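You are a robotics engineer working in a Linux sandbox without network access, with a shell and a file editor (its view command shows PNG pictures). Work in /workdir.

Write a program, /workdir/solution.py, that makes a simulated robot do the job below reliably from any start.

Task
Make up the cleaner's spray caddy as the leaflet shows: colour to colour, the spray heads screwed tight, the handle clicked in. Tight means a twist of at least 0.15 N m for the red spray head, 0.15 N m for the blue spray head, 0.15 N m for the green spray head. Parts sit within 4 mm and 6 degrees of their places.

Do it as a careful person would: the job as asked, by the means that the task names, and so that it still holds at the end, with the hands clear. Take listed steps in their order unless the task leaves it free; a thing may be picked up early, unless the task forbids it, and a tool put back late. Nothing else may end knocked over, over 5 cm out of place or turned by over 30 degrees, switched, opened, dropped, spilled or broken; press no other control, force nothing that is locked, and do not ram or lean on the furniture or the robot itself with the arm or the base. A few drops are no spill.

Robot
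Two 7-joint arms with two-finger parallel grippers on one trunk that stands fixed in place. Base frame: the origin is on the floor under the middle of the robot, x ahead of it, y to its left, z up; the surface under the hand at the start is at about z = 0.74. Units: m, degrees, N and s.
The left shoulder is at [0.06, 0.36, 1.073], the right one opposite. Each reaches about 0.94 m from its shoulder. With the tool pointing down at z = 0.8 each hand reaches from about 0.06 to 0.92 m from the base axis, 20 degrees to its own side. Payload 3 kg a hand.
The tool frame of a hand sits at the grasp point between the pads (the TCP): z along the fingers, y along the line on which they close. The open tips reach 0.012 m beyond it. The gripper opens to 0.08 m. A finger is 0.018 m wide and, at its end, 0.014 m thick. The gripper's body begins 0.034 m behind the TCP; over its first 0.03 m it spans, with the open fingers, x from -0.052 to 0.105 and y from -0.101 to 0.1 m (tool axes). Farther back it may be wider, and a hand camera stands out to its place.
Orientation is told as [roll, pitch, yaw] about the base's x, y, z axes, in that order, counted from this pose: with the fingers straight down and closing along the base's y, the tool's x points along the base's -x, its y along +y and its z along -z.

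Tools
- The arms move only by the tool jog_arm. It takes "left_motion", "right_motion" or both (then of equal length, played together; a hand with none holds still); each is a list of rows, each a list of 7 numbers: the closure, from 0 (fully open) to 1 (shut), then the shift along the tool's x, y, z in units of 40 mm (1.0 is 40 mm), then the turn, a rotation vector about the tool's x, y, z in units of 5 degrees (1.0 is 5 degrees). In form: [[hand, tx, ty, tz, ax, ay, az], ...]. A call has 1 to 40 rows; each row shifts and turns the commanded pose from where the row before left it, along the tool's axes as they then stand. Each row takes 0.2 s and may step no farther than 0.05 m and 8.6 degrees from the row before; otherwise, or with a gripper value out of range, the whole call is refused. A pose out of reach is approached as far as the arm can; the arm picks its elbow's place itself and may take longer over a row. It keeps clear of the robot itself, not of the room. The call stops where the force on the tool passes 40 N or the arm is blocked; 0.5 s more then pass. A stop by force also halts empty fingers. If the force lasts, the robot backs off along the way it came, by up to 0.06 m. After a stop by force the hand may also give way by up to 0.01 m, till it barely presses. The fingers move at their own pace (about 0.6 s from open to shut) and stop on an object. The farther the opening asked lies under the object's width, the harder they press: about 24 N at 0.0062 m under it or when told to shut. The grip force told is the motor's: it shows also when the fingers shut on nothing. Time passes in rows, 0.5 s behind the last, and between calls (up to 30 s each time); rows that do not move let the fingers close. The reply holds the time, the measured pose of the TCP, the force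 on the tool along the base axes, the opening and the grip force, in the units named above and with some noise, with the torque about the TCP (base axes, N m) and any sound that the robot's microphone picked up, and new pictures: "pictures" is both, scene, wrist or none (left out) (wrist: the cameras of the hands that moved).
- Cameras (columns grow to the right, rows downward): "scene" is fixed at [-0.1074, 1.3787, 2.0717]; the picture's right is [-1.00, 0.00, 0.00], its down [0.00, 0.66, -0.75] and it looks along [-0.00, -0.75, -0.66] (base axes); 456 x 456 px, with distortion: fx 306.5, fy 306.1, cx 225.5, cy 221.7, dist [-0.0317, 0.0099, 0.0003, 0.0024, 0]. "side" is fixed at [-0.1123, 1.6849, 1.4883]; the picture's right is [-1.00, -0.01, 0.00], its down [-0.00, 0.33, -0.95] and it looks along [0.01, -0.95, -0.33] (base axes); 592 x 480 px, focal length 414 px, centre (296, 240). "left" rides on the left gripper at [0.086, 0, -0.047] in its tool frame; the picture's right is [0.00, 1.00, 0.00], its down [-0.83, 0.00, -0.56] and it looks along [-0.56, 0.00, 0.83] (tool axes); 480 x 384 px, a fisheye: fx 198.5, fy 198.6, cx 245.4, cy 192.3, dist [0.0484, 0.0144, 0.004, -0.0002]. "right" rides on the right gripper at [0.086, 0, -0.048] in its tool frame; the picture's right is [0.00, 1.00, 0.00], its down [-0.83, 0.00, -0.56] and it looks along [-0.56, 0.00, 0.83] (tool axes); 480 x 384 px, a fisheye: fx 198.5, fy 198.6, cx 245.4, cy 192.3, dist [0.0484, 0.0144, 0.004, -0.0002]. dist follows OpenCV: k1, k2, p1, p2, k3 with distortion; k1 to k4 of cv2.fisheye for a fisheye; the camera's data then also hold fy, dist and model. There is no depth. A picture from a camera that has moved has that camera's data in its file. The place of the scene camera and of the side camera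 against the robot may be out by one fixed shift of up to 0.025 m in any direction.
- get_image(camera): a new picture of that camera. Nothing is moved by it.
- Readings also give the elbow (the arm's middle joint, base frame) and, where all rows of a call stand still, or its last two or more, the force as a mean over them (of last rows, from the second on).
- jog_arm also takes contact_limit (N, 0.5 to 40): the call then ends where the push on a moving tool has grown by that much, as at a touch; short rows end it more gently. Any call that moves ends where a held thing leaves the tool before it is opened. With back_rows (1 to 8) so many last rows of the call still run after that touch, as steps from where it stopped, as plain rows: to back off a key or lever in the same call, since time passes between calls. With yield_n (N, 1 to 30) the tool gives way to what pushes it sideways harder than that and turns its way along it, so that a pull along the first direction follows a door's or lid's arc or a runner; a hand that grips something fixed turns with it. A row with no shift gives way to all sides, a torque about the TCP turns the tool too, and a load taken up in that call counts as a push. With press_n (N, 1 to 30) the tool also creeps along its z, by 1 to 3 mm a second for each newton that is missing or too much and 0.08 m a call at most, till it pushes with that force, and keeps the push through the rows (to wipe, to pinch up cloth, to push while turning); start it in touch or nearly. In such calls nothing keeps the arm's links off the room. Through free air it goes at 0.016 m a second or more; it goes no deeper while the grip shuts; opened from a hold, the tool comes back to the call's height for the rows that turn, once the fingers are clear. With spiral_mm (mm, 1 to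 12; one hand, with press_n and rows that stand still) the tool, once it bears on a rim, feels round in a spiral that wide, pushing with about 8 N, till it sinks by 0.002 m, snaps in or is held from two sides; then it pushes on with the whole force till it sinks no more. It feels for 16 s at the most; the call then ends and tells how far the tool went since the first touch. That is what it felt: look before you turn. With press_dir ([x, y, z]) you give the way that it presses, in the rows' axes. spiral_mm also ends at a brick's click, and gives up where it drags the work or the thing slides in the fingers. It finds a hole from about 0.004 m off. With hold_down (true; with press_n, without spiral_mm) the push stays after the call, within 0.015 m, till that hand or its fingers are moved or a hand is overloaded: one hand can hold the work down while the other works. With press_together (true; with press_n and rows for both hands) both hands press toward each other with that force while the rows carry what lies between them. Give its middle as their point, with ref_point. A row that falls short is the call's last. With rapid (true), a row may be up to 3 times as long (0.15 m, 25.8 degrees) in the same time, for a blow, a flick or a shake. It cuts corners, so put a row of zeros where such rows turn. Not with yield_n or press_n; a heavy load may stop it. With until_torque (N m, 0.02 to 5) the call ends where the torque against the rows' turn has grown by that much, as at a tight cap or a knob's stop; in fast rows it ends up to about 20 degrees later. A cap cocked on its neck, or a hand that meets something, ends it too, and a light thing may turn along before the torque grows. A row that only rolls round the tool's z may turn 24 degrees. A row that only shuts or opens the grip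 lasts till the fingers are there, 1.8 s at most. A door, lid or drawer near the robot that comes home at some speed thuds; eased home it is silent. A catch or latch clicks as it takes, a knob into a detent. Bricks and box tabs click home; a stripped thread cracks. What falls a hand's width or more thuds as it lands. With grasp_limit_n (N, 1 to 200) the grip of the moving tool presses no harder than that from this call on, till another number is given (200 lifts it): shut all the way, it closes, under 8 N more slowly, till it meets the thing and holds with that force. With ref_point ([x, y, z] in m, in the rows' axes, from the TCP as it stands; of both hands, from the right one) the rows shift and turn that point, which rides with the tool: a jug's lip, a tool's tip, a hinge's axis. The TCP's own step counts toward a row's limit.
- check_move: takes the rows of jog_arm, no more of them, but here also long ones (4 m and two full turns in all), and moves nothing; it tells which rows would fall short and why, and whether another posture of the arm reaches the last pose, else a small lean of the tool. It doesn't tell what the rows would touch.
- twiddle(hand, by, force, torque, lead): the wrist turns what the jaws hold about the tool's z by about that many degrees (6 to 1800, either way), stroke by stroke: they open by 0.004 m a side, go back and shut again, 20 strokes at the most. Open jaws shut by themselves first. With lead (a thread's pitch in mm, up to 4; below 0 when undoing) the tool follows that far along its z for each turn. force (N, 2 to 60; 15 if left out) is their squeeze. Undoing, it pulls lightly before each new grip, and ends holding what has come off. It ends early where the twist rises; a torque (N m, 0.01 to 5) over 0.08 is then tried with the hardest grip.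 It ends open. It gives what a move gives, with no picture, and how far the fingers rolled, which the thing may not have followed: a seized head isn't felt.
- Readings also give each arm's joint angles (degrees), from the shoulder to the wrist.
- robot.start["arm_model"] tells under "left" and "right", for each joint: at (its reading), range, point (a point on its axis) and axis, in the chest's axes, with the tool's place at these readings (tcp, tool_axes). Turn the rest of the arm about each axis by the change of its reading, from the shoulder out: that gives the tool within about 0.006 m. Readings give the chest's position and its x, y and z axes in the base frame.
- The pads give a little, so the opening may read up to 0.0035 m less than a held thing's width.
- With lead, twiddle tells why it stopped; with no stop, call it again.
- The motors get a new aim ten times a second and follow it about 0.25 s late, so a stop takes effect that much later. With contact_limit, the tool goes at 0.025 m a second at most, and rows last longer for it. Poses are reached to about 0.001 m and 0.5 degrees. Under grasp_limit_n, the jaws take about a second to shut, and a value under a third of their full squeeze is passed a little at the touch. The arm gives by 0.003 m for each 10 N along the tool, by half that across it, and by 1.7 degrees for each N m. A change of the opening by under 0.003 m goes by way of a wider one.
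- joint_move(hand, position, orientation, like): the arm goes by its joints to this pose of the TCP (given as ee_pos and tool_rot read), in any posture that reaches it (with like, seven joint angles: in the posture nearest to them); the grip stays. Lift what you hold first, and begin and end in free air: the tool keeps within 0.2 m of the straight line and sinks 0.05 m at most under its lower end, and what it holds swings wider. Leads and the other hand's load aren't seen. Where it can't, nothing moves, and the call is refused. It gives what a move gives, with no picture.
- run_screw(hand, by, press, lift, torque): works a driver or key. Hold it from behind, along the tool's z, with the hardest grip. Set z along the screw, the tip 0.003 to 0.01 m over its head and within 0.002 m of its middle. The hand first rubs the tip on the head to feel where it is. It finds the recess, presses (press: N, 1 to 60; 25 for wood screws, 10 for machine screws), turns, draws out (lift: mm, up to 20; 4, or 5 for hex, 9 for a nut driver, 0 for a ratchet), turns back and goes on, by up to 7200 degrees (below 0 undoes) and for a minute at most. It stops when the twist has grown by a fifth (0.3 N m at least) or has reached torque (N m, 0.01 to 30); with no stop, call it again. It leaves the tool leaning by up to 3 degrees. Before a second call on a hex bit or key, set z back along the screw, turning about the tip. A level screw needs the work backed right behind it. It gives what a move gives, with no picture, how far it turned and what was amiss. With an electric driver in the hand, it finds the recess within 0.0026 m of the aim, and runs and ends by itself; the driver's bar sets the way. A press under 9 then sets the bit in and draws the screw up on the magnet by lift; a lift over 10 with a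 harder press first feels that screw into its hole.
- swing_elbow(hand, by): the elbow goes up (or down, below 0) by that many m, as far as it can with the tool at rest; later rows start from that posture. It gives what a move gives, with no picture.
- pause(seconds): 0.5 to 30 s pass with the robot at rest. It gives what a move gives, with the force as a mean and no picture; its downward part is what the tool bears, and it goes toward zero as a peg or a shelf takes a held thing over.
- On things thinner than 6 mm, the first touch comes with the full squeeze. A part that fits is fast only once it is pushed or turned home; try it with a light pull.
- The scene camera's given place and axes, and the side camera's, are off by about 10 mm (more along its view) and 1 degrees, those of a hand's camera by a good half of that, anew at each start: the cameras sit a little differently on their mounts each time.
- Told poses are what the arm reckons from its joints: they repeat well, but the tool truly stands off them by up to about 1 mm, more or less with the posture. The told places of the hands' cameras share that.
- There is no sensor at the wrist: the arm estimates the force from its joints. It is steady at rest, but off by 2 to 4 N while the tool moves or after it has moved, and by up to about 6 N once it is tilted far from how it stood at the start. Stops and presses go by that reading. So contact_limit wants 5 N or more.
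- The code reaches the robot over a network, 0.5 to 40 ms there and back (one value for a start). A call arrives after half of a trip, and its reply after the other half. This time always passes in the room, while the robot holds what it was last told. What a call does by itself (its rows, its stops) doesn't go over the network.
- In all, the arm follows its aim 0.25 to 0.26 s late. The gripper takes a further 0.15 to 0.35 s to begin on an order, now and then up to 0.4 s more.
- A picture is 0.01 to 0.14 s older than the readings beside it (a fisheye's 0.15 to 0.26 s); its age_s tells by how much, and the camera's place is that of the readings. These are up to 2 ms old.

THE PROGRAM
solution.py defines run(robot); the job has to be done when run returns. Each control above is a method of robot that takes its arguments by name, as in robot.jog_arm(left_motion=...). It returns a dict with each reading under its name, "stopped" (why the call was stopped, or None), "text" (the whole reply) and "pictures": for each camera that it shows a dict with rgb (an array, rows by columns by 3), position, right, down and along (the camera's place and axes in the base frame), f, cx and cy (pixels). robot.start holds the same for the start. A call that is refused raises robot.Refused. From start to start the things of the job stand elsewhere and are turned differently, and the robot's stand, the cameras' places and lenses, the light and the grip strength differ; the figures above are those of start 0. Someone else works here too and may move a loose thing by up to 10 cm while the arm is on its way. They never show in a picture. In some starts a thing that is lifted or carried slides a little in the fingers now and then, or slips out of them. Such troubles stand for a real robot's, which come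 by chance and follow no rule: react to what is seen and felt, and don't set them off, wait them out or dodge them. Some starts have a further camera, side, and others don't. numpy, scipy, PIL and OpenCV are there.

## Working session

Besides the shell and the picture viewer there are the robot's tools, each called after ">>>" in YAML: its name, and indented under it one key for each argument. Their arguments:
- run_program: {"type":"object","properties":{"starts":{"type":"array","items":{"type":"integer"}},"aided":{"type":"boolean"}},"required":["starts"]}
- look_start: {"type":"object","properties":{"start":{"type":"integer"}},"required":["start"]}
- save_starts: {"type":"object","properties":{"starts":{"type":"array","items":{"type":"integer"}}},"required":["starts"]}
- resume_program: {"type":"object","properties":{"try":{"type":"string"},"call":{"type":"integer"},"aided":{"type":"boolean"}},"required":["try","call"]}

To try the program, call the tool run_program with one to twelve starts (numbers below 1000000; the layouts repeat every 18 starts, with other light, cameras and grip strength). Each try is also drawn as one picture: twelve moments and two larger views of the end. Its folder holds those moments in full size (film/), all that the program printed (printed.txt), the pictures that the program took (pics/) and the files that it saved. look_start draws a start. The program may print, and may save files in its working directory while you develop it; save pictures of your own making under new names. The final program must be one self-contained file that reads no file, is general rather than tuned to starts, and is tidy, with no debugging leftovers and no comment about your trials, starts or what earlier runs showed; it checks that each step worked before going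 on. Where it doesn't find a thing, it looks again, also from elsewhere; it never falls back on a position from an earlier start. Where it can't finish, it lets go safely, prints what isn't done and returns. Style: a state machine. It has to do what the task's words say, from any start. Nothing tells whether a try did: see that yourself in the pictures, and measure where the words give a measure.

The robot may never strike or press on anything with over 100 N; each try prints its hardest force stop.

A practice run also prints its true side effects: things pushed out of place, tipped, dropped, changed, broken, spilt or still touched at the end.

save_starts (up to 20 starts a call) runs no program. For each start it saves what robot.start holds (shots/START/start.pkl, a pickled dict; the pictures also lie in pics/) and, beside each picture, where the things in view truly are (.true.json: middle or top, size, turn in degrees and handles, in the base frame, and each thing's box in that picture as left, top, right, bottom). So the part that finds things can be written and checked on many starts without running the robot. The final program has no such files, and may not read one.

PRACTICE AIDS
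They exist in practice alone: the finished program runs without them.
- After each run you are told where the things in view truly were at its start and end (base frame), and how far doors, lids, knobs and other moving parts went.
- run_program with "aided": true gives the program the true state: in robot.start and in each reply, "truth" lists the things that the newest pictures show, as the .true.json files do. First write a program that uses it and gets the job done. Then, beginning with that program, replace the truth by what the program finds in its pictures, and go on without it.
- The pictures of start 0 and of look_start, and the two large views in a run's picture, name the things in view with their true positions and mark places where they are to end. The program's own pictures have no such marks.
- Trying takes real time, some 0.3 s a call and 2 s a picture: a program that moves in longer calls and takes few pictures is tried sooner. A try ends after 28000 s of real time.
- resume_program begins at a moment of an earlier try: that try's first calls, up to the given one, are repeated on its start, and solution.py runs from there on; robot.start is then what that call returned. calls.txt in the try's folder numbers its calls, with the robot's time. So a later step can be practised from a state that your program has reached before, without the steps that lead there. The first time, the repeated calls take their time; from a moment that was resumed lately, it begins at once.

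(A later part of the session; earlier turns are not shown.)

```bash
cd /workdir; cat dev/src/70_job.py
```

```text
# --------------------------------------------------------------------------- the state machine

STATIONS = [(0.48, 0.30, 0, 15), (0.62, 0.35, -30, 15), (0.77, 0.33, 0, 5),
            (0.74, 0.12, 0, 5), (0.60, 0.10, -60, 15), (0.45, 0.05, 0, 15)]  # x, y, yaw, pitch
SURVEY_HEIGHT = 1.04
TOUCH = 7  # N
STOP_TWIST, TIGHT_TWIST = 0.4, 0.25  # N m: well over the 0.15 asked, as the reading is rough
HOPS = [carry(turn(137.5 * k * Z), 0.55 * MM * k ** 0.5 * Y) for k in range(20)]  # a spiral round a hole
MOST_TROUBLES = 14  # for each part


class State(Enum):
    SURVEY = auto()
    CHOOSE = auto()
    FETCH_CADDY = auto()
    PICK = auto()
    DRAG = auto()
    SET_ASIDE = auto()
    PUT_IN = auto()
    SCREW = auto()
    CLICK = auto()
    INSPECT = auto()
    RECOVER = auto()
    END = auto()


class Job:
    """Each state is the method of its name, which returns the next state or raises Trouble."""

    def __init__(self, robot):
        readings = dict(robot.start)
        self.arms = [Arm(robot, side, readings) for side in ("left", "right")]
        self.arm = self.arms[1]
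        self.bench = Bench()
        self.calibrated = False
        self.part = self.plan = None
        self.troubles = Counter()
        self.surveys = self.retries = 0

    def run(self, state=State.SURVEY):
        while state is not State.END:
            try:
                state = getattr(self, state.name.lower())()
            except Trouble as trouble:
                print(f"{state.name}: {trouble}")
                self.troubles[self.part] += 1
                state = State.RECOVER
            if self.troubles[self.part] > MOST_TROUBLES:
                state = State.END
        self.end()

    # ---- moves that several states use

    def use(self, arm):
        """Go on with this arm; the other one waits out of the way."""
        if arm is not self.arm:
            self.travel(self.arm.parking, settle=False)
            self.arm = arm

    def travel(self, goal, settle=True):
        arm = self.arm
        arm.raise_elbow()
        arm.follow(self.bench.obstacles(arm.load and arm.load.thing).route(arm, goal), settle)

    def look(self):
        return self.arm.look(self.bench.known())

    def look_from(self, pose):
        self.travel(pose)
        return self.look()

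    def vantage(self, pose):
        """The pose, raised and drawn in until the arm gets there with ample room."""
        arm = self.arm
        obstacles = self.bench.obstacles(arm.load and arm.load.thing)
        pose = arm.drawn_in(pose, 0.02)
        while obstacles.arm_clearance(arm, pose, arm.opening, arm.load) < AMPLE_GAP:
            pose = arm.drawn_in(raised(pose, 0.02), 0.02)
        return pose

    def look_around(self, point):
        """Views of a point from four sides."""
        arm, views = self.arm, []
        for yaw, pitch in ((60, 0), (-30, -15), (-90, 20), (-160, 0)):
            turned = tool_pose(point, heading(point - arm.shoulder) + yaw * arm.outward, pitch)
            pose = turned @ shift([0.026, 0, -0.2])
            views.append(self.look_from(self.vantage(raised(pose, max(0, 0.97 - pose[2, 3])))))
        return views

    def look_across(self, thing, tool):
        """A view of a thing at right angles to the view from a tool pose."""
        poses = [self.vantage(tool_pose(thing.middle, heading(tool[:3, 1]) + yaw) @ shift([0.03, 0, -0.09]))
                 for yaw in (0, 180)]
        return self.look_from(min(poses, key=lambda pose: abs(self.arm.posture(pose).roll)))

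    def approach(self, thing, grasp):
        """Go before a grasp and look whether the thing and its neighbours are still as they were."""
        bench, tool = self.bench, backed_off(thing.pose @ grasp.taking)
        self.arm.set_opening(max(grasp.opening, 0.06))
        views = [self.look_across(thing, tool), self.look_from(tool)]
        for other in bench.known(thing):
            if other.distance(thing.middle) < 0.12 and has_gone(other, views[1:], bench.known(other)):
                raise Trouble(f"the {other.name} is no longer where it was")
        for some, freedom in ((views[1:], ON_TABLE), (views, [6, 6, 1, 1, 1, 6])):
            pose = bench.track(thing, some, freedom)
            if pose is None or apart(pose, thing.pose)[0] > 8 * MM:
                raise Trouble(f"the {thing.name} is no longer where it was")
        thing.pose = pose

    def grip(self, thing, grasp):
        arm, tool = self.arm, thing.pose @ grasp.taking
        arm.set_opening(grasp.opening)
        arm.move(backed_off(tool, 0.045))
        if arm.push(0.045 * tool[:3, 2], 1.5 * TOUCH, step=4.5 * MM) and apart(arm.pose, tool)[0] > 3 * MM:
            raise Trouble(f"the fingers met something on their way to the {thing.name}")
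        arm.set_opening(0)
        if not -4 * MM < arm.opening - grasp.width < (4 + 0.4 * abs(grasp.skew)) * MM:
            raise Trouble(f"the fingers did not close on the {thing.name} as they should")
        miss = inverse(arm.pose) @ tool  # closing, the jaws centre the thing and square it up
        grip = shift(miss[:3, 3] * (1, 0, 1)) @ turn(rotation_of(miss) * Y) @ inverse(grasp.tool)
        arm.load = Load(thing, grasp, grip, thing.pose)

    def let_go(self):
        self.arm.release()
        self.arm.move(self.arm.drawn_in(backed_off(self.arm.aim)), settle=True)

    def watch_grip(self, view, least=0.0):
        """See how the load sits in the fingers. Returns whether it has shifted by over `least`."""
        arm, (thing, _, grip, _) = self.arm, self.arm.load
        share, pose = fit_in_hand(thing, grip, view, self.bench.known(thing))
        distance, angle = apart(pose, view.tool @ grip)
        shifted = share > 0.2 and distance > least
        if shifted:
            arm.load = arm.load._replace(grip=inverse(view.tool) @ pose)
            arm.check_load()
        if self.plan.final and (share < 0.2 or angle > 5 and not thing.shape.rack):
            self.plan = self.plan._replace(final=False)
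            raise Trouble(f"the {thing.name} no longer sits in the fingers as it should")
        return shifted

    def tool_for(self, pose):
        """Where the tool has to be for its load to be at a pose."""
        return pose @ inverse(self.arm.load.grip)

    # ---- the states

    def survey(self):
        """Look the table over with both hands. Each further survey looks from other places."""
        bench, views = self.bench, []
        change = (0, 1, -1)[self.surveys % 3]
        self.surveys += 1
        for arm in self.arms:
            self.use(arm)
            arm.set_opening(FULL_OPENING)
            for x, y, yaw, pitch in STATIONS:
                position = [x - 0.04 * abs(change), (y + 0.07 * change) * arm.outward, SURVEY_HEIGHT]
                views.append(self.look_from(tool_pose(position, (yaw - 40 * change) * arm.outward, pitch)))
            if not self.calibrated and calibrate(bench.caddy, views) < 0.4:
                continue
            views += self.look_around(bench.caddy.middle)
        if not self.calibrated:
            self.calibrated = calibrate(bench.caddy, views) > GOOD_MATCH
            if not self.calibrated:
                raise Trouble("the caddy is not to be seen")
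        bench.find_caddy(views)
        bench.review(views)
        doubtful = bench.find_parts(views, self.part)[:3]
        for point in doubtful:
            self.use(min(self.arms, key=lambda arm: np.linalg.norm(point - arm.shoulder)))
            views += self.look_around(point)
        if doubtful:
            bench.find_parts(views, self.part)
        for part in bench.parts:
            if part.pose is None:
                raise Trouble(f"the {part.name} is not to be seen")
        return State.CHOOSE

    def choose(self):
        """Take up the first step of the leaflet that is not done."""
        bench = self.bench
        step = next((step for step in bench.steps if not all(part.done for part in step)), [])
        self.part = min(step, key=lambda part: (part.done, not part.placed, part.snags // 2), default=None)
        if self.part is None:
            return State.INSPECT
        if self.part.placed:
            return State.SCREW if self.part.fastening == "thread" else State.CLICK
        if bench.strain(bench.caddy.pose, self.arms) > 0:
            self.plan = bench.plan_fetch(self.arms)
            if self.plan:
                return State.FETCH_CADDY
        return State.PICK

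    def fetch_caddy(self):
        """Pull the caddy within reach."""
        bench, plan = self.bench, self.plan
        self.troubles[self.part] += 1
        self.use(plan.arm)
        self.approach(bench.caddy, plan.grasp)
        self.grip(bench.caddy, plan.grasp)
        self.arm.move(shift((plan.end - plan.start)[:3, 3]) @ self.arm.aim, step=6 * MM)
        self.let_go()
        bench.find_caddy(self.look_around(bench.caddy.middle))
        return State.CHOOSE

    def pick(self):
        bench, part = self.bench, self.part
        aside, above, _ = bench.misfit(part)
        lift = HOVER + (part.depth if aside < 0.03 else part.shape.rack * (part.lean < 45))
        for _ in range(12):
            plan = plan_move(part, lift, bench.place_of(part), self.arms, bench.obstacles(part))
            if plan is None:
                part.snags += 1
                if part.snags == 1:
                    raise Trouble(f"no grasp brings the {part.name} to its place")
                return State.DRAG
            self.use(plan.arm)
            start, end = plan.start @ plan.grasp.tool, plan.end @ plan.grasp.tool
            if not self.arm.accepts(start):
                self.arm.refused.append(start)
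            elif not self.arm.accepts(start, end):
                self.arm.refused.append(end)
            else:
                break
        self.plan, part.pose, self.retries = plan, plan.start, 0
        self.approach(part, plan.grasp)
        self.grip(part, plan.grasp)
        arm = self.arm
        if part.fastening == "thread" and aside < 4 * MM and abs(above) < 0.01:  # off its thread again
            arm.jog([turn(angle * Z, part.pose[:3, 3]) @ raised(arm.aim, 0.3 * MM * angle) for angle in range(16)])
        arm.move(arm.drawn_in(raised(arm.aim, lift)), step=0.01)
        return State.PUT_IN if plan.final else State.SET_ASIDE

    def drag(self):
        """Draw a part that no grasp gets at into the open, under the shut fingertips."""
        part = self.part
        self.troubles[part] += 1
        plan = plan_drag(part, self.arms, self.bench.obstacles(part))
        if plan is None:
            raise Trouble(f"no hand gets at the {part.name}")
        self.use(plan.arm)
        arm, tool = self.arm, part.pose @ plan.grasp.tool
        arm.set_opening(0)
        self.travel(backed_off(tool), settle=False)
        arm.move(raised(tool, 4 * MM), step=0.01)
        if not arm.push(-0.022 * Z, TOUCH, step=MM):
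            raise Trouble(f"the {part.name} is no longer where it was")
        arm.jog([raised(arm.aim, -2.5 * MM)] * 2)
        arm.push((plan.end - plan.start)[:3, 3], 2 * TOUCH, step=4 * MM)
        part.pose = plan.end
        arm.move(raised(arm.aim, 0.01))
        arm.move(arm.drawn_in(backed_off(arm.aim)))
        return State.SURVEY

    def set_aside(self):
        """Put the part down on the table, to take it anew from there."""
        self.troubles[self.part] += 1
        self.put_down(self.plan.end)
        return State.CHOOSE

    def put_down(self, pose):
        arm, height = self.arm, self.arm.load.thing.shape.rack + HOVER
        self.watch_grip(self.look_from(self.tool_for(raised(pose, height))))
        arm.move(self.tool_for(raised(pose, height - 0.015)))
        arm.push(-(height - 0.014) * Z, TOUCH)
        self.let_go()
        self.part.pose = pose

    def put_in(self):
        """Line the part up over its place by sight, let it in by touch, and see that it sits."""
        arm, bench, part = self.arm, self.bench, self.part
        clear = max([part.depth + 2 * HOVER] + [(other.pose - self.plan.end)[2, 3] + other.shape.height + 0.012
                                                for other in bench.parts if other.placed])
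        view = self.look_from(arm.drawn_in(self.tool_for(raised(self.plan.end, clear))))
        self.watch_grip(view)
        if not bench.track_caddy([view]):
            bench.find_caddy(self.look_around(bench.caddy.middle))
        place = self.line_up()
        arm.heard = ""
        self.insert(place)
        self.let_go()
        part.turned = 0.0
        part.pose = place
        views = [self.look(), self.look_across(part, arm.aim)]
        bench.track_caddy(views)
        if not bench.confirm(part, views):
            raise Trouble(f"the {part.name} is not seen to sit in its place")
        print(f"The {part.name} is in.")
        return State.CHOOSE

    def line_up(self):
        """Bring the load right over its hole. Returns its place."""
        arm, bench, part = self.arm, self.bench, self.part
        obstacles, grasp, height = bench.obstacles(part), arm.load.grasp, part.depth + HOVER

        def effort(twin):
            tool = self.tool_for(raised(bench.place_of(part), grasp.slide) @ twin)
            return obstacles.effort(arm, tool, grasp.opening, height - grasp.slide)

        twin = min(twins(part.shape, np.eye(4)), key=lambda twin: effort(twin)
                   + apart(bench.place_of(part) @ twin, part.pose)[1] / 200)
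        if effort(twin) == np.inf:
            self.plan = self.plan._replace(final=False)
            raise Trouble(f"the {part.name} cannot be put in as it is held now")
        self.travel(self.tool_for(raised(bench.place_of(part) @ twin, height)))
        for _ in range(3):
            view = self.look()
            self.watch_grip(view, 1.2 * MM)
            if not bench.track_caddy([view]):
                raise Trouble("the caddy is no longer where it was")
            for base in part.onto:
                fit(base, [view], [1.5, 1.5, 0.3, 0, 0, 2], bench.known(base), (4, 3, 2, 2))
            place = bench.place_of(part) @ twin
            distance, angle = apart(raised(place, height), part.pose)
            if distance < 2.5 * MM and angle < 1.5:
                break
            arm.move(self.tool_for(raised(place, height)), step=0.01, settle=True)
        return place

    def insert(self, place):
        """Let the load down into its place. Where it meets a rim, try beside that."""
        arm, part = self.arm, self.part
        goal = raised(place, arm.load.grasp.slide)
        depth = part.depth - arm.load.grasp.slide
        height, hop, lags = depth + 15 * MM, 0, [arm.lag]
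        for _ in HOPS:
            aside = np.mean(lags, axis=0) * (1, 1, 0) + carry(turn(heading(arm.aim[:3, 1]) * Z), HOPS[hop])
            aim = shift(aside) @ self.tool_for(goal)
            lifted = raised(arm.aim, height - (part.pose - goal)[2, 3] - arm.lag[2])
            arm.follow(arm.line(arm.aim, lifted) + arm.line(lifted, raised(aim, height)))
            lags.append(arm.lag)
            for force, enough in ((TOUCH, 4.8 * MM), (1.5 * TOUCH, 14 * MM)):  # it may have slid in the grip
                arm.push(-((arm.aim - aim)[2, 3] + MM) * Z, force)
                left = (part.pose - goal)[2, 3]
                if left < min(enough, depth - 10 * MM):
                    return
                if left > depth - 8 * MM or part.fastening == "thread":
                    break
            hop = 0 if self.watch_grip(self.look(), 2 * MM) else hop + 1
            left = (part.pose - goal)[2, 3]
            if left < 3 * MM:
                return
            height = left + 4 * MM if hop else depth + 4 * MM
        raise Trouble(f"the {part.name} does not go in")

    def screw(self):
        """Give the spray head a stroke of its thread."""
        bench, head = self.bench, self.part
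        obstacles = bench.obstacles(head, *head.onto)
        strokes = []
        for arm, grasp in itertools.product(self.arms, SCREWING_GRASPS):
            tool = head.pose @ grasp.tool
            if obstacles.effort(arm, tool, grasp.opening, 0) < np.inf:
                room = WIDEST_ROLL + arm.posture(tool).roll
                strokes.append((room + 200 * (arm is self.arm and room > 60), room, arm, grasp))
        if not strokes:
            raise Trouble(f"no hand gets at the {head.name} to turn it")
        _, room, arm, grasp = max(strokes, key=lambda stroke: stroke[0])
        self.use(arm)
        view = self.look_from(backed_off(head.pose @ grasp.tool))
        bench.track_caddy([view])
        pose = bench.track(head, [view], [2, 2, 0.5, 0, 0, 10])
        if pose is None:
            raise Trouble(f"the {head.name} is no longer where it was")
        head.pose = turn(swing(pose[:3, 2], Z), carry(pose, 0.04 * Z)) @ pose
        self.grip(head, grasp)
        room = min(room, WIDEST_ROLL + arm.roll)
        free_run = THREAD_TURN - 30 - head.turned
        angle, pace = (min(room, free_run), 8) if free_run > 10 else (min(room, max(free_run + 50, 25)), 3)
        start = arm.pose
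        poses = [arm.aim @ shift(THREAD_PITCH * some / 360 * Z) @ turn(some * Z)
                 for some in np.linspace(0, angle, int(angle / pace) + 2)[1:]]
        stopped = arm.jog(poses, until_torque=STOP_TWIST)
        if stopped and "torque" in stopped and free_run <= 10:
            arm.jog([arm.aim @ turn(some * Z) for some in (1, 2, 3, 3, 3)])
        head.turned += wrap(heading(start[:3, 0]) - heading(arm.pose[:3, 0]), angle / 2)
        arm.check_load()
        moment = arm.reading("moment")[2]
        arm.set_opening(grasp.opening)
        moment -= arm.reading("moment")[2]
        self.let_go()
        if abs(moment) > TIGHT_TWIST and head.turned > THREAD_TURN - 20:
            head.fastened = True
            print(f"The {head.name} is tight: {abs(moment):.2f} N m after {head.turned:.0f} degrees.")
        elif stopped and free_run > 10 and stopped != OUT_OF_REACH or head.turned > THREAD_TURN + 120:
            raise Trouble(f"the {head.name} does not run on its thread")
        return State.CHOOSE

    def click(self):
        """Press the handle home with the shut fingertips."""
        bench, handle = self.bench, self.part
        obstacles = bench.obstacles(handle)
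        top = carry(handle.pose, HANDLE.height * Z) + 12 * MM * Z
        tools = [tool_pose(top, heading(handle.pose[:3, 0]) + yaw) for yaw in range(0, 360, 90)]
        cost, arm, tool = min(((obstacles.effort(arm, tool, 0, 0) + (arm is not self.arm), arm, tool)
                               for arm in self.arms for tool in tools), key=lambda option: option[0])
        if cost == np.inf:
            raise Trouble("no hand gets at the handle to press it")
        self.use(arm)
        self.travel(backed_off(tool), settle=False)
        arm.set_opening(0)
        arm.move(backed_off(tool, 8 * MM))
        arm.push(-0.02 * Z, 22, step=MM)
        above = (arm.pose - bench.place_of(handle))[2, 3] - HANDLE.height - 12 * MM
        arm.move(backed_off(tool))
        snapped = any("snap" in arm.heard or "click" in arm.heard for arm in self.arms)
        if above > (3 if snapped else 1.2) * MM:
            raise Trouble("the handle has not clicked in")
        handle.fastened = True
        print("The handle has clicked in.")
        return State.CHOOSE

    def inspect(self):
        """Look the finished caddy over from all sides."""
        bench = self.bench
        self.arm.set_opening(FULL_OPENING)
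        views = self.look_around(bench.caddy.middle + 0.06 * Z)
        bench.find_caddy(views)
        bench.review(views)
        if not all(part.done for part in bench.parts):
            raise Trouble("the caddy is not as the leaflet shows")
        return State.END

    def recover(self):
        """Get the hand free, then try again with the load or look the table over anew."""
        arm, part = self.arm, self.part
        carried = arm.load and arm.load.thing is part and not part.placed
        if carried and arm.holds():
            lift = np.clip(0.95 - part.pose[2, 3], 0, part.depth + HOVER)
            arm.move(arm.drawn_in(raised(arm.aim, lift)), step=0.01)
            self.retries += 1
            if self.plan.final and self.retries < 3:
                return State.PUT_IN
            self.put_down(plan_rest(arm, self.bench.obstacles(part)))
        else:
            if carried:
                part.pose = raised(part.pose, TABLE - carry(part.pose, part.shape.corners)[:, 2].min())
            arm.load = None
            arm.set_opening(arm.opening + 16 * MM)
            back = np.clip(SURVEY_HEIGHT - arm.aim[2, 3], 0, APPROACH)
            arm.jog(arm.line(arm.aim, arm.drawn_in(backed_off(arm.aim, back)), 0.02))
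        arm.unwind()
        return State.SURVEY

    def end(self):
        """Leave nothing in the hand, get the hands clear, and tell how things stand."""
        arm = self.arm
        try:
            if arm.holds() and arm.load.thing is self.part and not self.part.placed:
                with contextlib.suppress(Trouble):
                    self.put_down(plan_rest(arm, self.bench.obstacles(self.part)))
            if arm.holds():
                arm.push((TABLE - arm.aim[2, 3]) * Z, TOUCH)
            if arm.load:
                self.let_go()
            self.travel(arm.parking)
        except Trouble as trouble:
            print(f"END: {trouble}")
        undone = [part.name for part in self.bench.parts if not part.done]
        print(f"Not done: {', '.join(undone)}." if undone else "The caddy is made up.")


def run(robot):
    Job(robot).run()
```

```bash
cd /workdir; cat dev/src/00_base.py dev/src/40_arm.py
```

```text
"""Make up the spray caddy as its leaflet shows.

Bottles, refills, spray heads, handle, squeegee and brush go in, in the leaflet's order. Every
thing is found by fitting its shape to the pictures of the hand cameras, and every grasp and way
is checked against what stands around. The state machine is the class Job at the end.

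Poses are 4 x 4 matrices in the base frame. Lengths are in m (shapes in mm), angles in degrees.
"""
import contextlib
import itertools
from collections import Counter, namedtuple
from enum import Enum, auto
from functools import lru_cache

import cv2
import numpy as np
from scipy import ndimage
from scipy.spatial import ConvexHull, cKDTree
from scipy.spatial.distance import cdist
from scipy.spatial.transform import Rotation

MM = 0.001
TABLE = 0.74
X, Y, Z = np.eye(3)


class Trouble(Exception):
    """A step did not work; the state machine looks again and decides how to go on."""


# ---------------------------------------------------------------------------------- geometry

def unit(vectors):
    return vectors / (np.linalg.norm(vectors, axis=-1, keepdims=True) + 1e-12)


def across(vector, axis):
    """The unit vector nearest to `vector` that stands square to `axis`."""
    return unit(vector - (vector @ axis) * axis)


def wrap(angle, about=0.0):
    return about + (angle - about + 180) % 360 - 180


def shift(offset):
    pose = np.eye(4)
    pose[:3, 3] = offset
    return pose


def turn(rotation, point=(0, 0, 0)):
    """A turn by a rotation vector about a point."""
    pose = np.eye(4)
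    pose[:3, :3] = cv2.Rodrigues(np.radians(rotation))[0]
    pose[:3, 3] = point - pose[:3, :3] @ point
    return pose


def rotation_of(pose):
    return Rotation.from_matrix(pose[:3, :3]).as_rotvec(degrees=True)


def inverse(pose):
    result = np.eye(4)
    result[:3, :3] = pose[:3, :3].T
    result[:3, 3] = -pose[:3, 3] @ pose[:3, :3]
    return result


def carry(pose, points):
    """Points given in a pose's frame, in the frame that the pose is given in."""
    return points @ pose[:3, :3].T + pose[:3, 3]


def angle_between(a, b):
    return np.degrees(np.arccos(np.clip(a @ b, -1, 1)))


def swing(a, b):
    """The shortest rotation vector that takes direction a to direction b."""
    return unit(np.cross(a, b)) * angle_between(a, b)


def heading(vector):
    return np.degrees(np.arctan2(vector[1], vector[0]))


def apart(a, b):
    """Distance and angle between two poses."""
    return np.linalg.norm(a[:3, 3] - b[:3, 3]), np.linalg.norm(rotation_of(inverse(a) @ b))


FINGERS_DOWN = turn(180 * Y)


def tool_pose(position, yaw=0.0, pitch=0.0):
    return shift(position) @ turn(yaw * Z) @ turn(pitch * Y) @ FINGERS_DOWN


# -------------------------------------------------------------------------------------- arms

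FULL_OPENING = 0.08
UPPER_ARM, FOREARM, WRIST_OFFSET, HAND_LENGTH = 0.3266, 0.3928, 0.088, 0.207
LONGEST_STRETCH = 0.712
WIDEST_TWIST, WIDEST_ROLL = 130, 152
SETTLE_ROWS = 4
OUT_OF_REACH = "a pose was out of reach"

Posture = namedtuple("Posture", "stretch twist bend roll elbow wrist")
Load = namedtuple("Load", "thing grasp grip origin")  # grip: the thing's pose in the tool's frame


class Arm:
    """One arm with its gripper and camera. `aim` is the pose that the motors were last told."""

    def __init__(self, robot, side, readings):
        self.robot, self.side, self.readings = robot, side, readings
        self.outward = 1 if side == "left" else -1
        self.shoulder = np.add(readings["chest position"], readings["arm_model"][side]["point"][0])
        self.parking = tool_pose([0.36, 0.52 * self.outward, 1.1])
        picture = readings["pictures"][side]
        camera = shift(picture["position"])
        camera[:3, :3] = np.c_[picture["right"], picture["down"], picture["along"]]
        self.mount = self.told_mount = inverse(self.reckoned) @ camera
        self.bias = np.eye(4)  # the shift from where the arm reckons its tool to where it is
        self.aim = self.pose
        self.closure = float(np.clip(1 - self.opening / FULL_OPENING, 0, 1))
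        self.settled = True
        self.load = None
        self.heard = ""
        self.refused = []  # poses that turned out to be beyond the arm

    def reading(self, name):
        return self.readings[f"{self.side}_{name}"]

    @property
    def reckoned(self):
        roll, pitch, yaw = self.reading("tool_rot")
        return tool_pose(self.reading("ee_pos"), yaw, pitch) @ turn(-roll * X)

    @property
    def pose(self):
        return self.bias @ self.reckoned

    @property
    def lag(self):
        return (self.aim - self.pose)[:3, 3]

    def adjust(self, mount, bias):
        self.aim = bias @ inverse(self.bias) @ self.aim
        self.mount, self.bias = mount, bias

    @property
    def opening(self):
        return self.reading("gripper_width")

    @property
    def roll(self):
        return (self.reading("joint angles")[6] + 45) * self.outward

    def posture(self, pose):
        """The arm at a tool pose with its elbow up. Twist, bend and roll are the angles of its
        last three joints; roll counts from the middle of its range."""
        axis = pose[:3, 2]
        flange = pose[:3, 3] - HAND_LENGTH * axis
        offset = across(unit((flange - self.shoulder) * (1, 1, 0)), axis)
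        for _ in range(3):
            wrist = flange - WRIST_OFFSET * offset
            stretch = np.linalg.norm(wrist - self.shoulder)
            along = (wrist - self.shoulder) / stretch
            out = (UPPER_ARM ** 2 - FOREARM ** 2 + stretch ** 2) / (2 * stretch)
            up = np.sqrt(max(UPPER_ARM ** 2 - out ** 2, 0))
            elbow = self.shoulder + out * along + up * across(Z, along)
            forearm = unit(wrist - elbow)
            above = across(elbow - self.shoulder, forearm)
            spindle = unit(forearm - 0.215 * above)
            offset = across(spindle + 0.3 * offset, axis)
        twist = angle_between(np.cross(offset, axis), np.cross(above, forearm))
        bend = np.degrees(np.arctan2(spindle @ offset, spindle @ axis))
        roll = np.degrees(np.arctan2(np.cross(offset, pose[:3, 0]) @ axis, -offset @ pose[:3, 0]))
        return Posture(stretch, twist, bend, wrap(roll + 45 * self.outward), elbow, wrist)

    def reaches(self, pose):
        posture = self.posture(pose)
        return (0.25 < posture.stretch < LONGEST_STRETCH and abs(posture.roll) < WIDEST_ROLL
                and posture.twist < WIDEST_TWIST and posture.bend > -12
                and not any(np.allclose(pose, other, atol=0.02) for other in self.refused))

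    def drawn_in(self, pose, spare=0.0):
        """The pose, moved level towards the shoulder until the arm is long enough for it."""
        step = shift(5 * MM * unit((self.shoulder - pose[:3, 3]) * (1, 1, 0)))
        while self.posture(pose).stretch > LONGEST_STRETCH - spare:
            pose = step @ pose
        return pose

    def coordinates(self, pose):
        """Position, lean and yaw; going straight in these keeps the last joint within range."""
        roll = self.posture(pose).roll
        distance, angle = apart(pose, self.aim)
        if distance < 0.3 and angle < 20:
            roll = wrap(roll, self.roll)
        lean = swing(-Z, pose[:3, 2])
        about = heading(pose[:3, 3] - self.shoulder) + roll - 45 * self.outward
        return np.r_[pose[:3, 3], lean, wrap(heading(-(turn(-lean) @ pose)[:3, 0]), about)]

    def line(self, start, goal, step=0.045):
        """The poses, one a row, that lead from start to goal. Between two very different leans the
        tool passes through upright, so that the wrist does not turn over."""
        a, b = self.coordinates(start), self.coordinates(goal)
        count = int(max(np.linalg.norm((b - a)[:3]) / step, np.linalg.norm((b - a)[3:]) / 8.4)) + 1
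        dip = min(np.linalg.norm(lean[3:6]) for lean in (a, b, (b - a) / 1.5)) > 20
        while True:
            path = np.linspace(a, b, count + 1)
            path[:, 3:6] *= 1 - dip * np.sin(np.linspace([0], np.pi, count + 1)) ** 2
            poses = [shift(c[:3]) @ turn(c[3:6]) @ turn(c[6] * Z) @ FINGERS_DOWN for c in path]
            if all(apart(p, q)[1] < 8.5 for p, q in zip(poses, poses[1:])):
                return poses[1:]
            count += 1

    def rows(self, poses):
        steps = [inverse(a) @ b for a, b in zip([self.aim, *poses], poses)]
        return [np.r_[self.closure, step[:3, 3] / 0.04, rotation_of(step) / 5].round(7).tolist()
                for step in steps]

    def call(self, control, **arguments):
        try:
            reply = getattr(self.robot, control)(**arguments)
        except self.robot.Refused as refusal:
            raise Trouble(f"{control} was refused: {refusal}") from refusal
        self.readings.update(reply)
        self.heard += str(reply.get("heard") or "")
        return reply

    def jog(self, poses, **limits):
        """Go through the poses. Returns why the arm stopped short, or None."""
        self.settled = False
        for first in range(0, len(poses), 40):
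            some = poses[first:first + 40]
            reply = self.call("jog_arm", **{f"{self.side}_motion": self.rows(some)}, **limits)
            if reply["stopped"] or "approached as far as" in reply["text"]:
                self.aim = self.pose
                return reply["stopped"] or OUT_OF_REACH
            self.aim = some[-1]
        return None

    def follow(self, poses, settle=False):
        """Go through the poses in free air."""
        stopped = self.jog(poses + poses[-1:] * (SETTLE_ROWS if settle else 0))
        distance, angle = apart(self.pose, poses[-1])
        if distance > 1.3 * MM or angle > 0.7:
            self.aim = self.pose
        self.check_load()
        if distance > 6 * MM or angle > 3:
            if stopped == OUT_OF_REACH:
                self.refused.append(poses[-1])
            raise Trouble(f"the {self.side} arm did not get there: {stopped or 'it was held back'}")
        self.settled = settle

    def raise_elbow(self):
        """The elbow drifts as the hand moves about; the plans count on its being up."""
        sag = self.posture(self.aim).elbow[2] - self.reading("elbow")[2]
        if sag > 0.025:
            with contextlib.suppress(Trouble):
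                self.call("swing_elbow", hand=self.side, by=float(sag))

    def unwind(self):
        """Bring an arm whose wrist has turned over back to its usual posture, high over the table."""
        if abs(wrap(self.roll - self.posture(self.pose).roll)) > 70:
            high = self.drawn_in(tool_pose([*self.pose[:2, 3], 1.15]), 0.05)
            self.jog(self.line(self.aim, shift((high - self.aim)[:3, 3]) @ self.aim))
            self.call("joint_move", hand=self.side, position=high[:3, 3].tolist(),
                      orientation=[0, 0, 0], like=[0, 10, 0, 100, 0, 70, 0])
            self.aim = self.pose

    def move(self, goal, step=0.02, settle=False):
        self.follow(self.line(self.aim, goal, step), settle)

    def push(self, offset, force, step=2 * MM):
        """Go straight and slowly until the tool meets this force. Returns whether it did."""
        start = self.aim
        stopped = self.jog(self.line(start, shift(offset) @ start, step), contact_limit=force)
        if stopped and "row's line" in stopped:
            way = unit(offset)
            self.aim = shift(way * (way @ (self.pose - start)[:3, 3])) @ start
        self.check_load()
        return bool(stopped)

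    def set_opening(self, opening):
        closure = float(np.clip(1 - opening / FULL_OPENING, 0, 1))
        if abs(closure - self.closure) > 0.01:
            self.closure = closure
            self.jog([self.aim] * 3)

    def holds(self):
        return self.load is not None and self.opening > 0.5 * self.load.grasp.width

    def check_load(self):
        if self.load:
            self.load.thing.pose = self.pose @ self.load.grip
            if not self.holds():
                raise Trouble(f"the {self.load.thing.name} has slipped out of the fingers")

    def release(self):
        opening, self.load = self.load.grasp.opening, None
        self.set_opening(opening)

    def accepts(self, *goals):
        """Whether the robot's own check finds the way through these poses within reach."""
        poses = []
        for start, goal in zip([self.aim, *goals], goals):
            poses += self.line(start, goal)[::-1][::5][::-1]
        try:
            reply = self.robot.check_move(**{f"{self.side}_motion": self.rows(poses)})
        except self.robot.Refused:
            return False
        return "fall short" not in reply["text"]

    def look(self, things):
        if not self.settled:
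            self.call("pause", seconds=0.5)
            self.settled = True
        return View(self.robot.get_image(camera=self.side)["pictures"][self.side], self, things)
```

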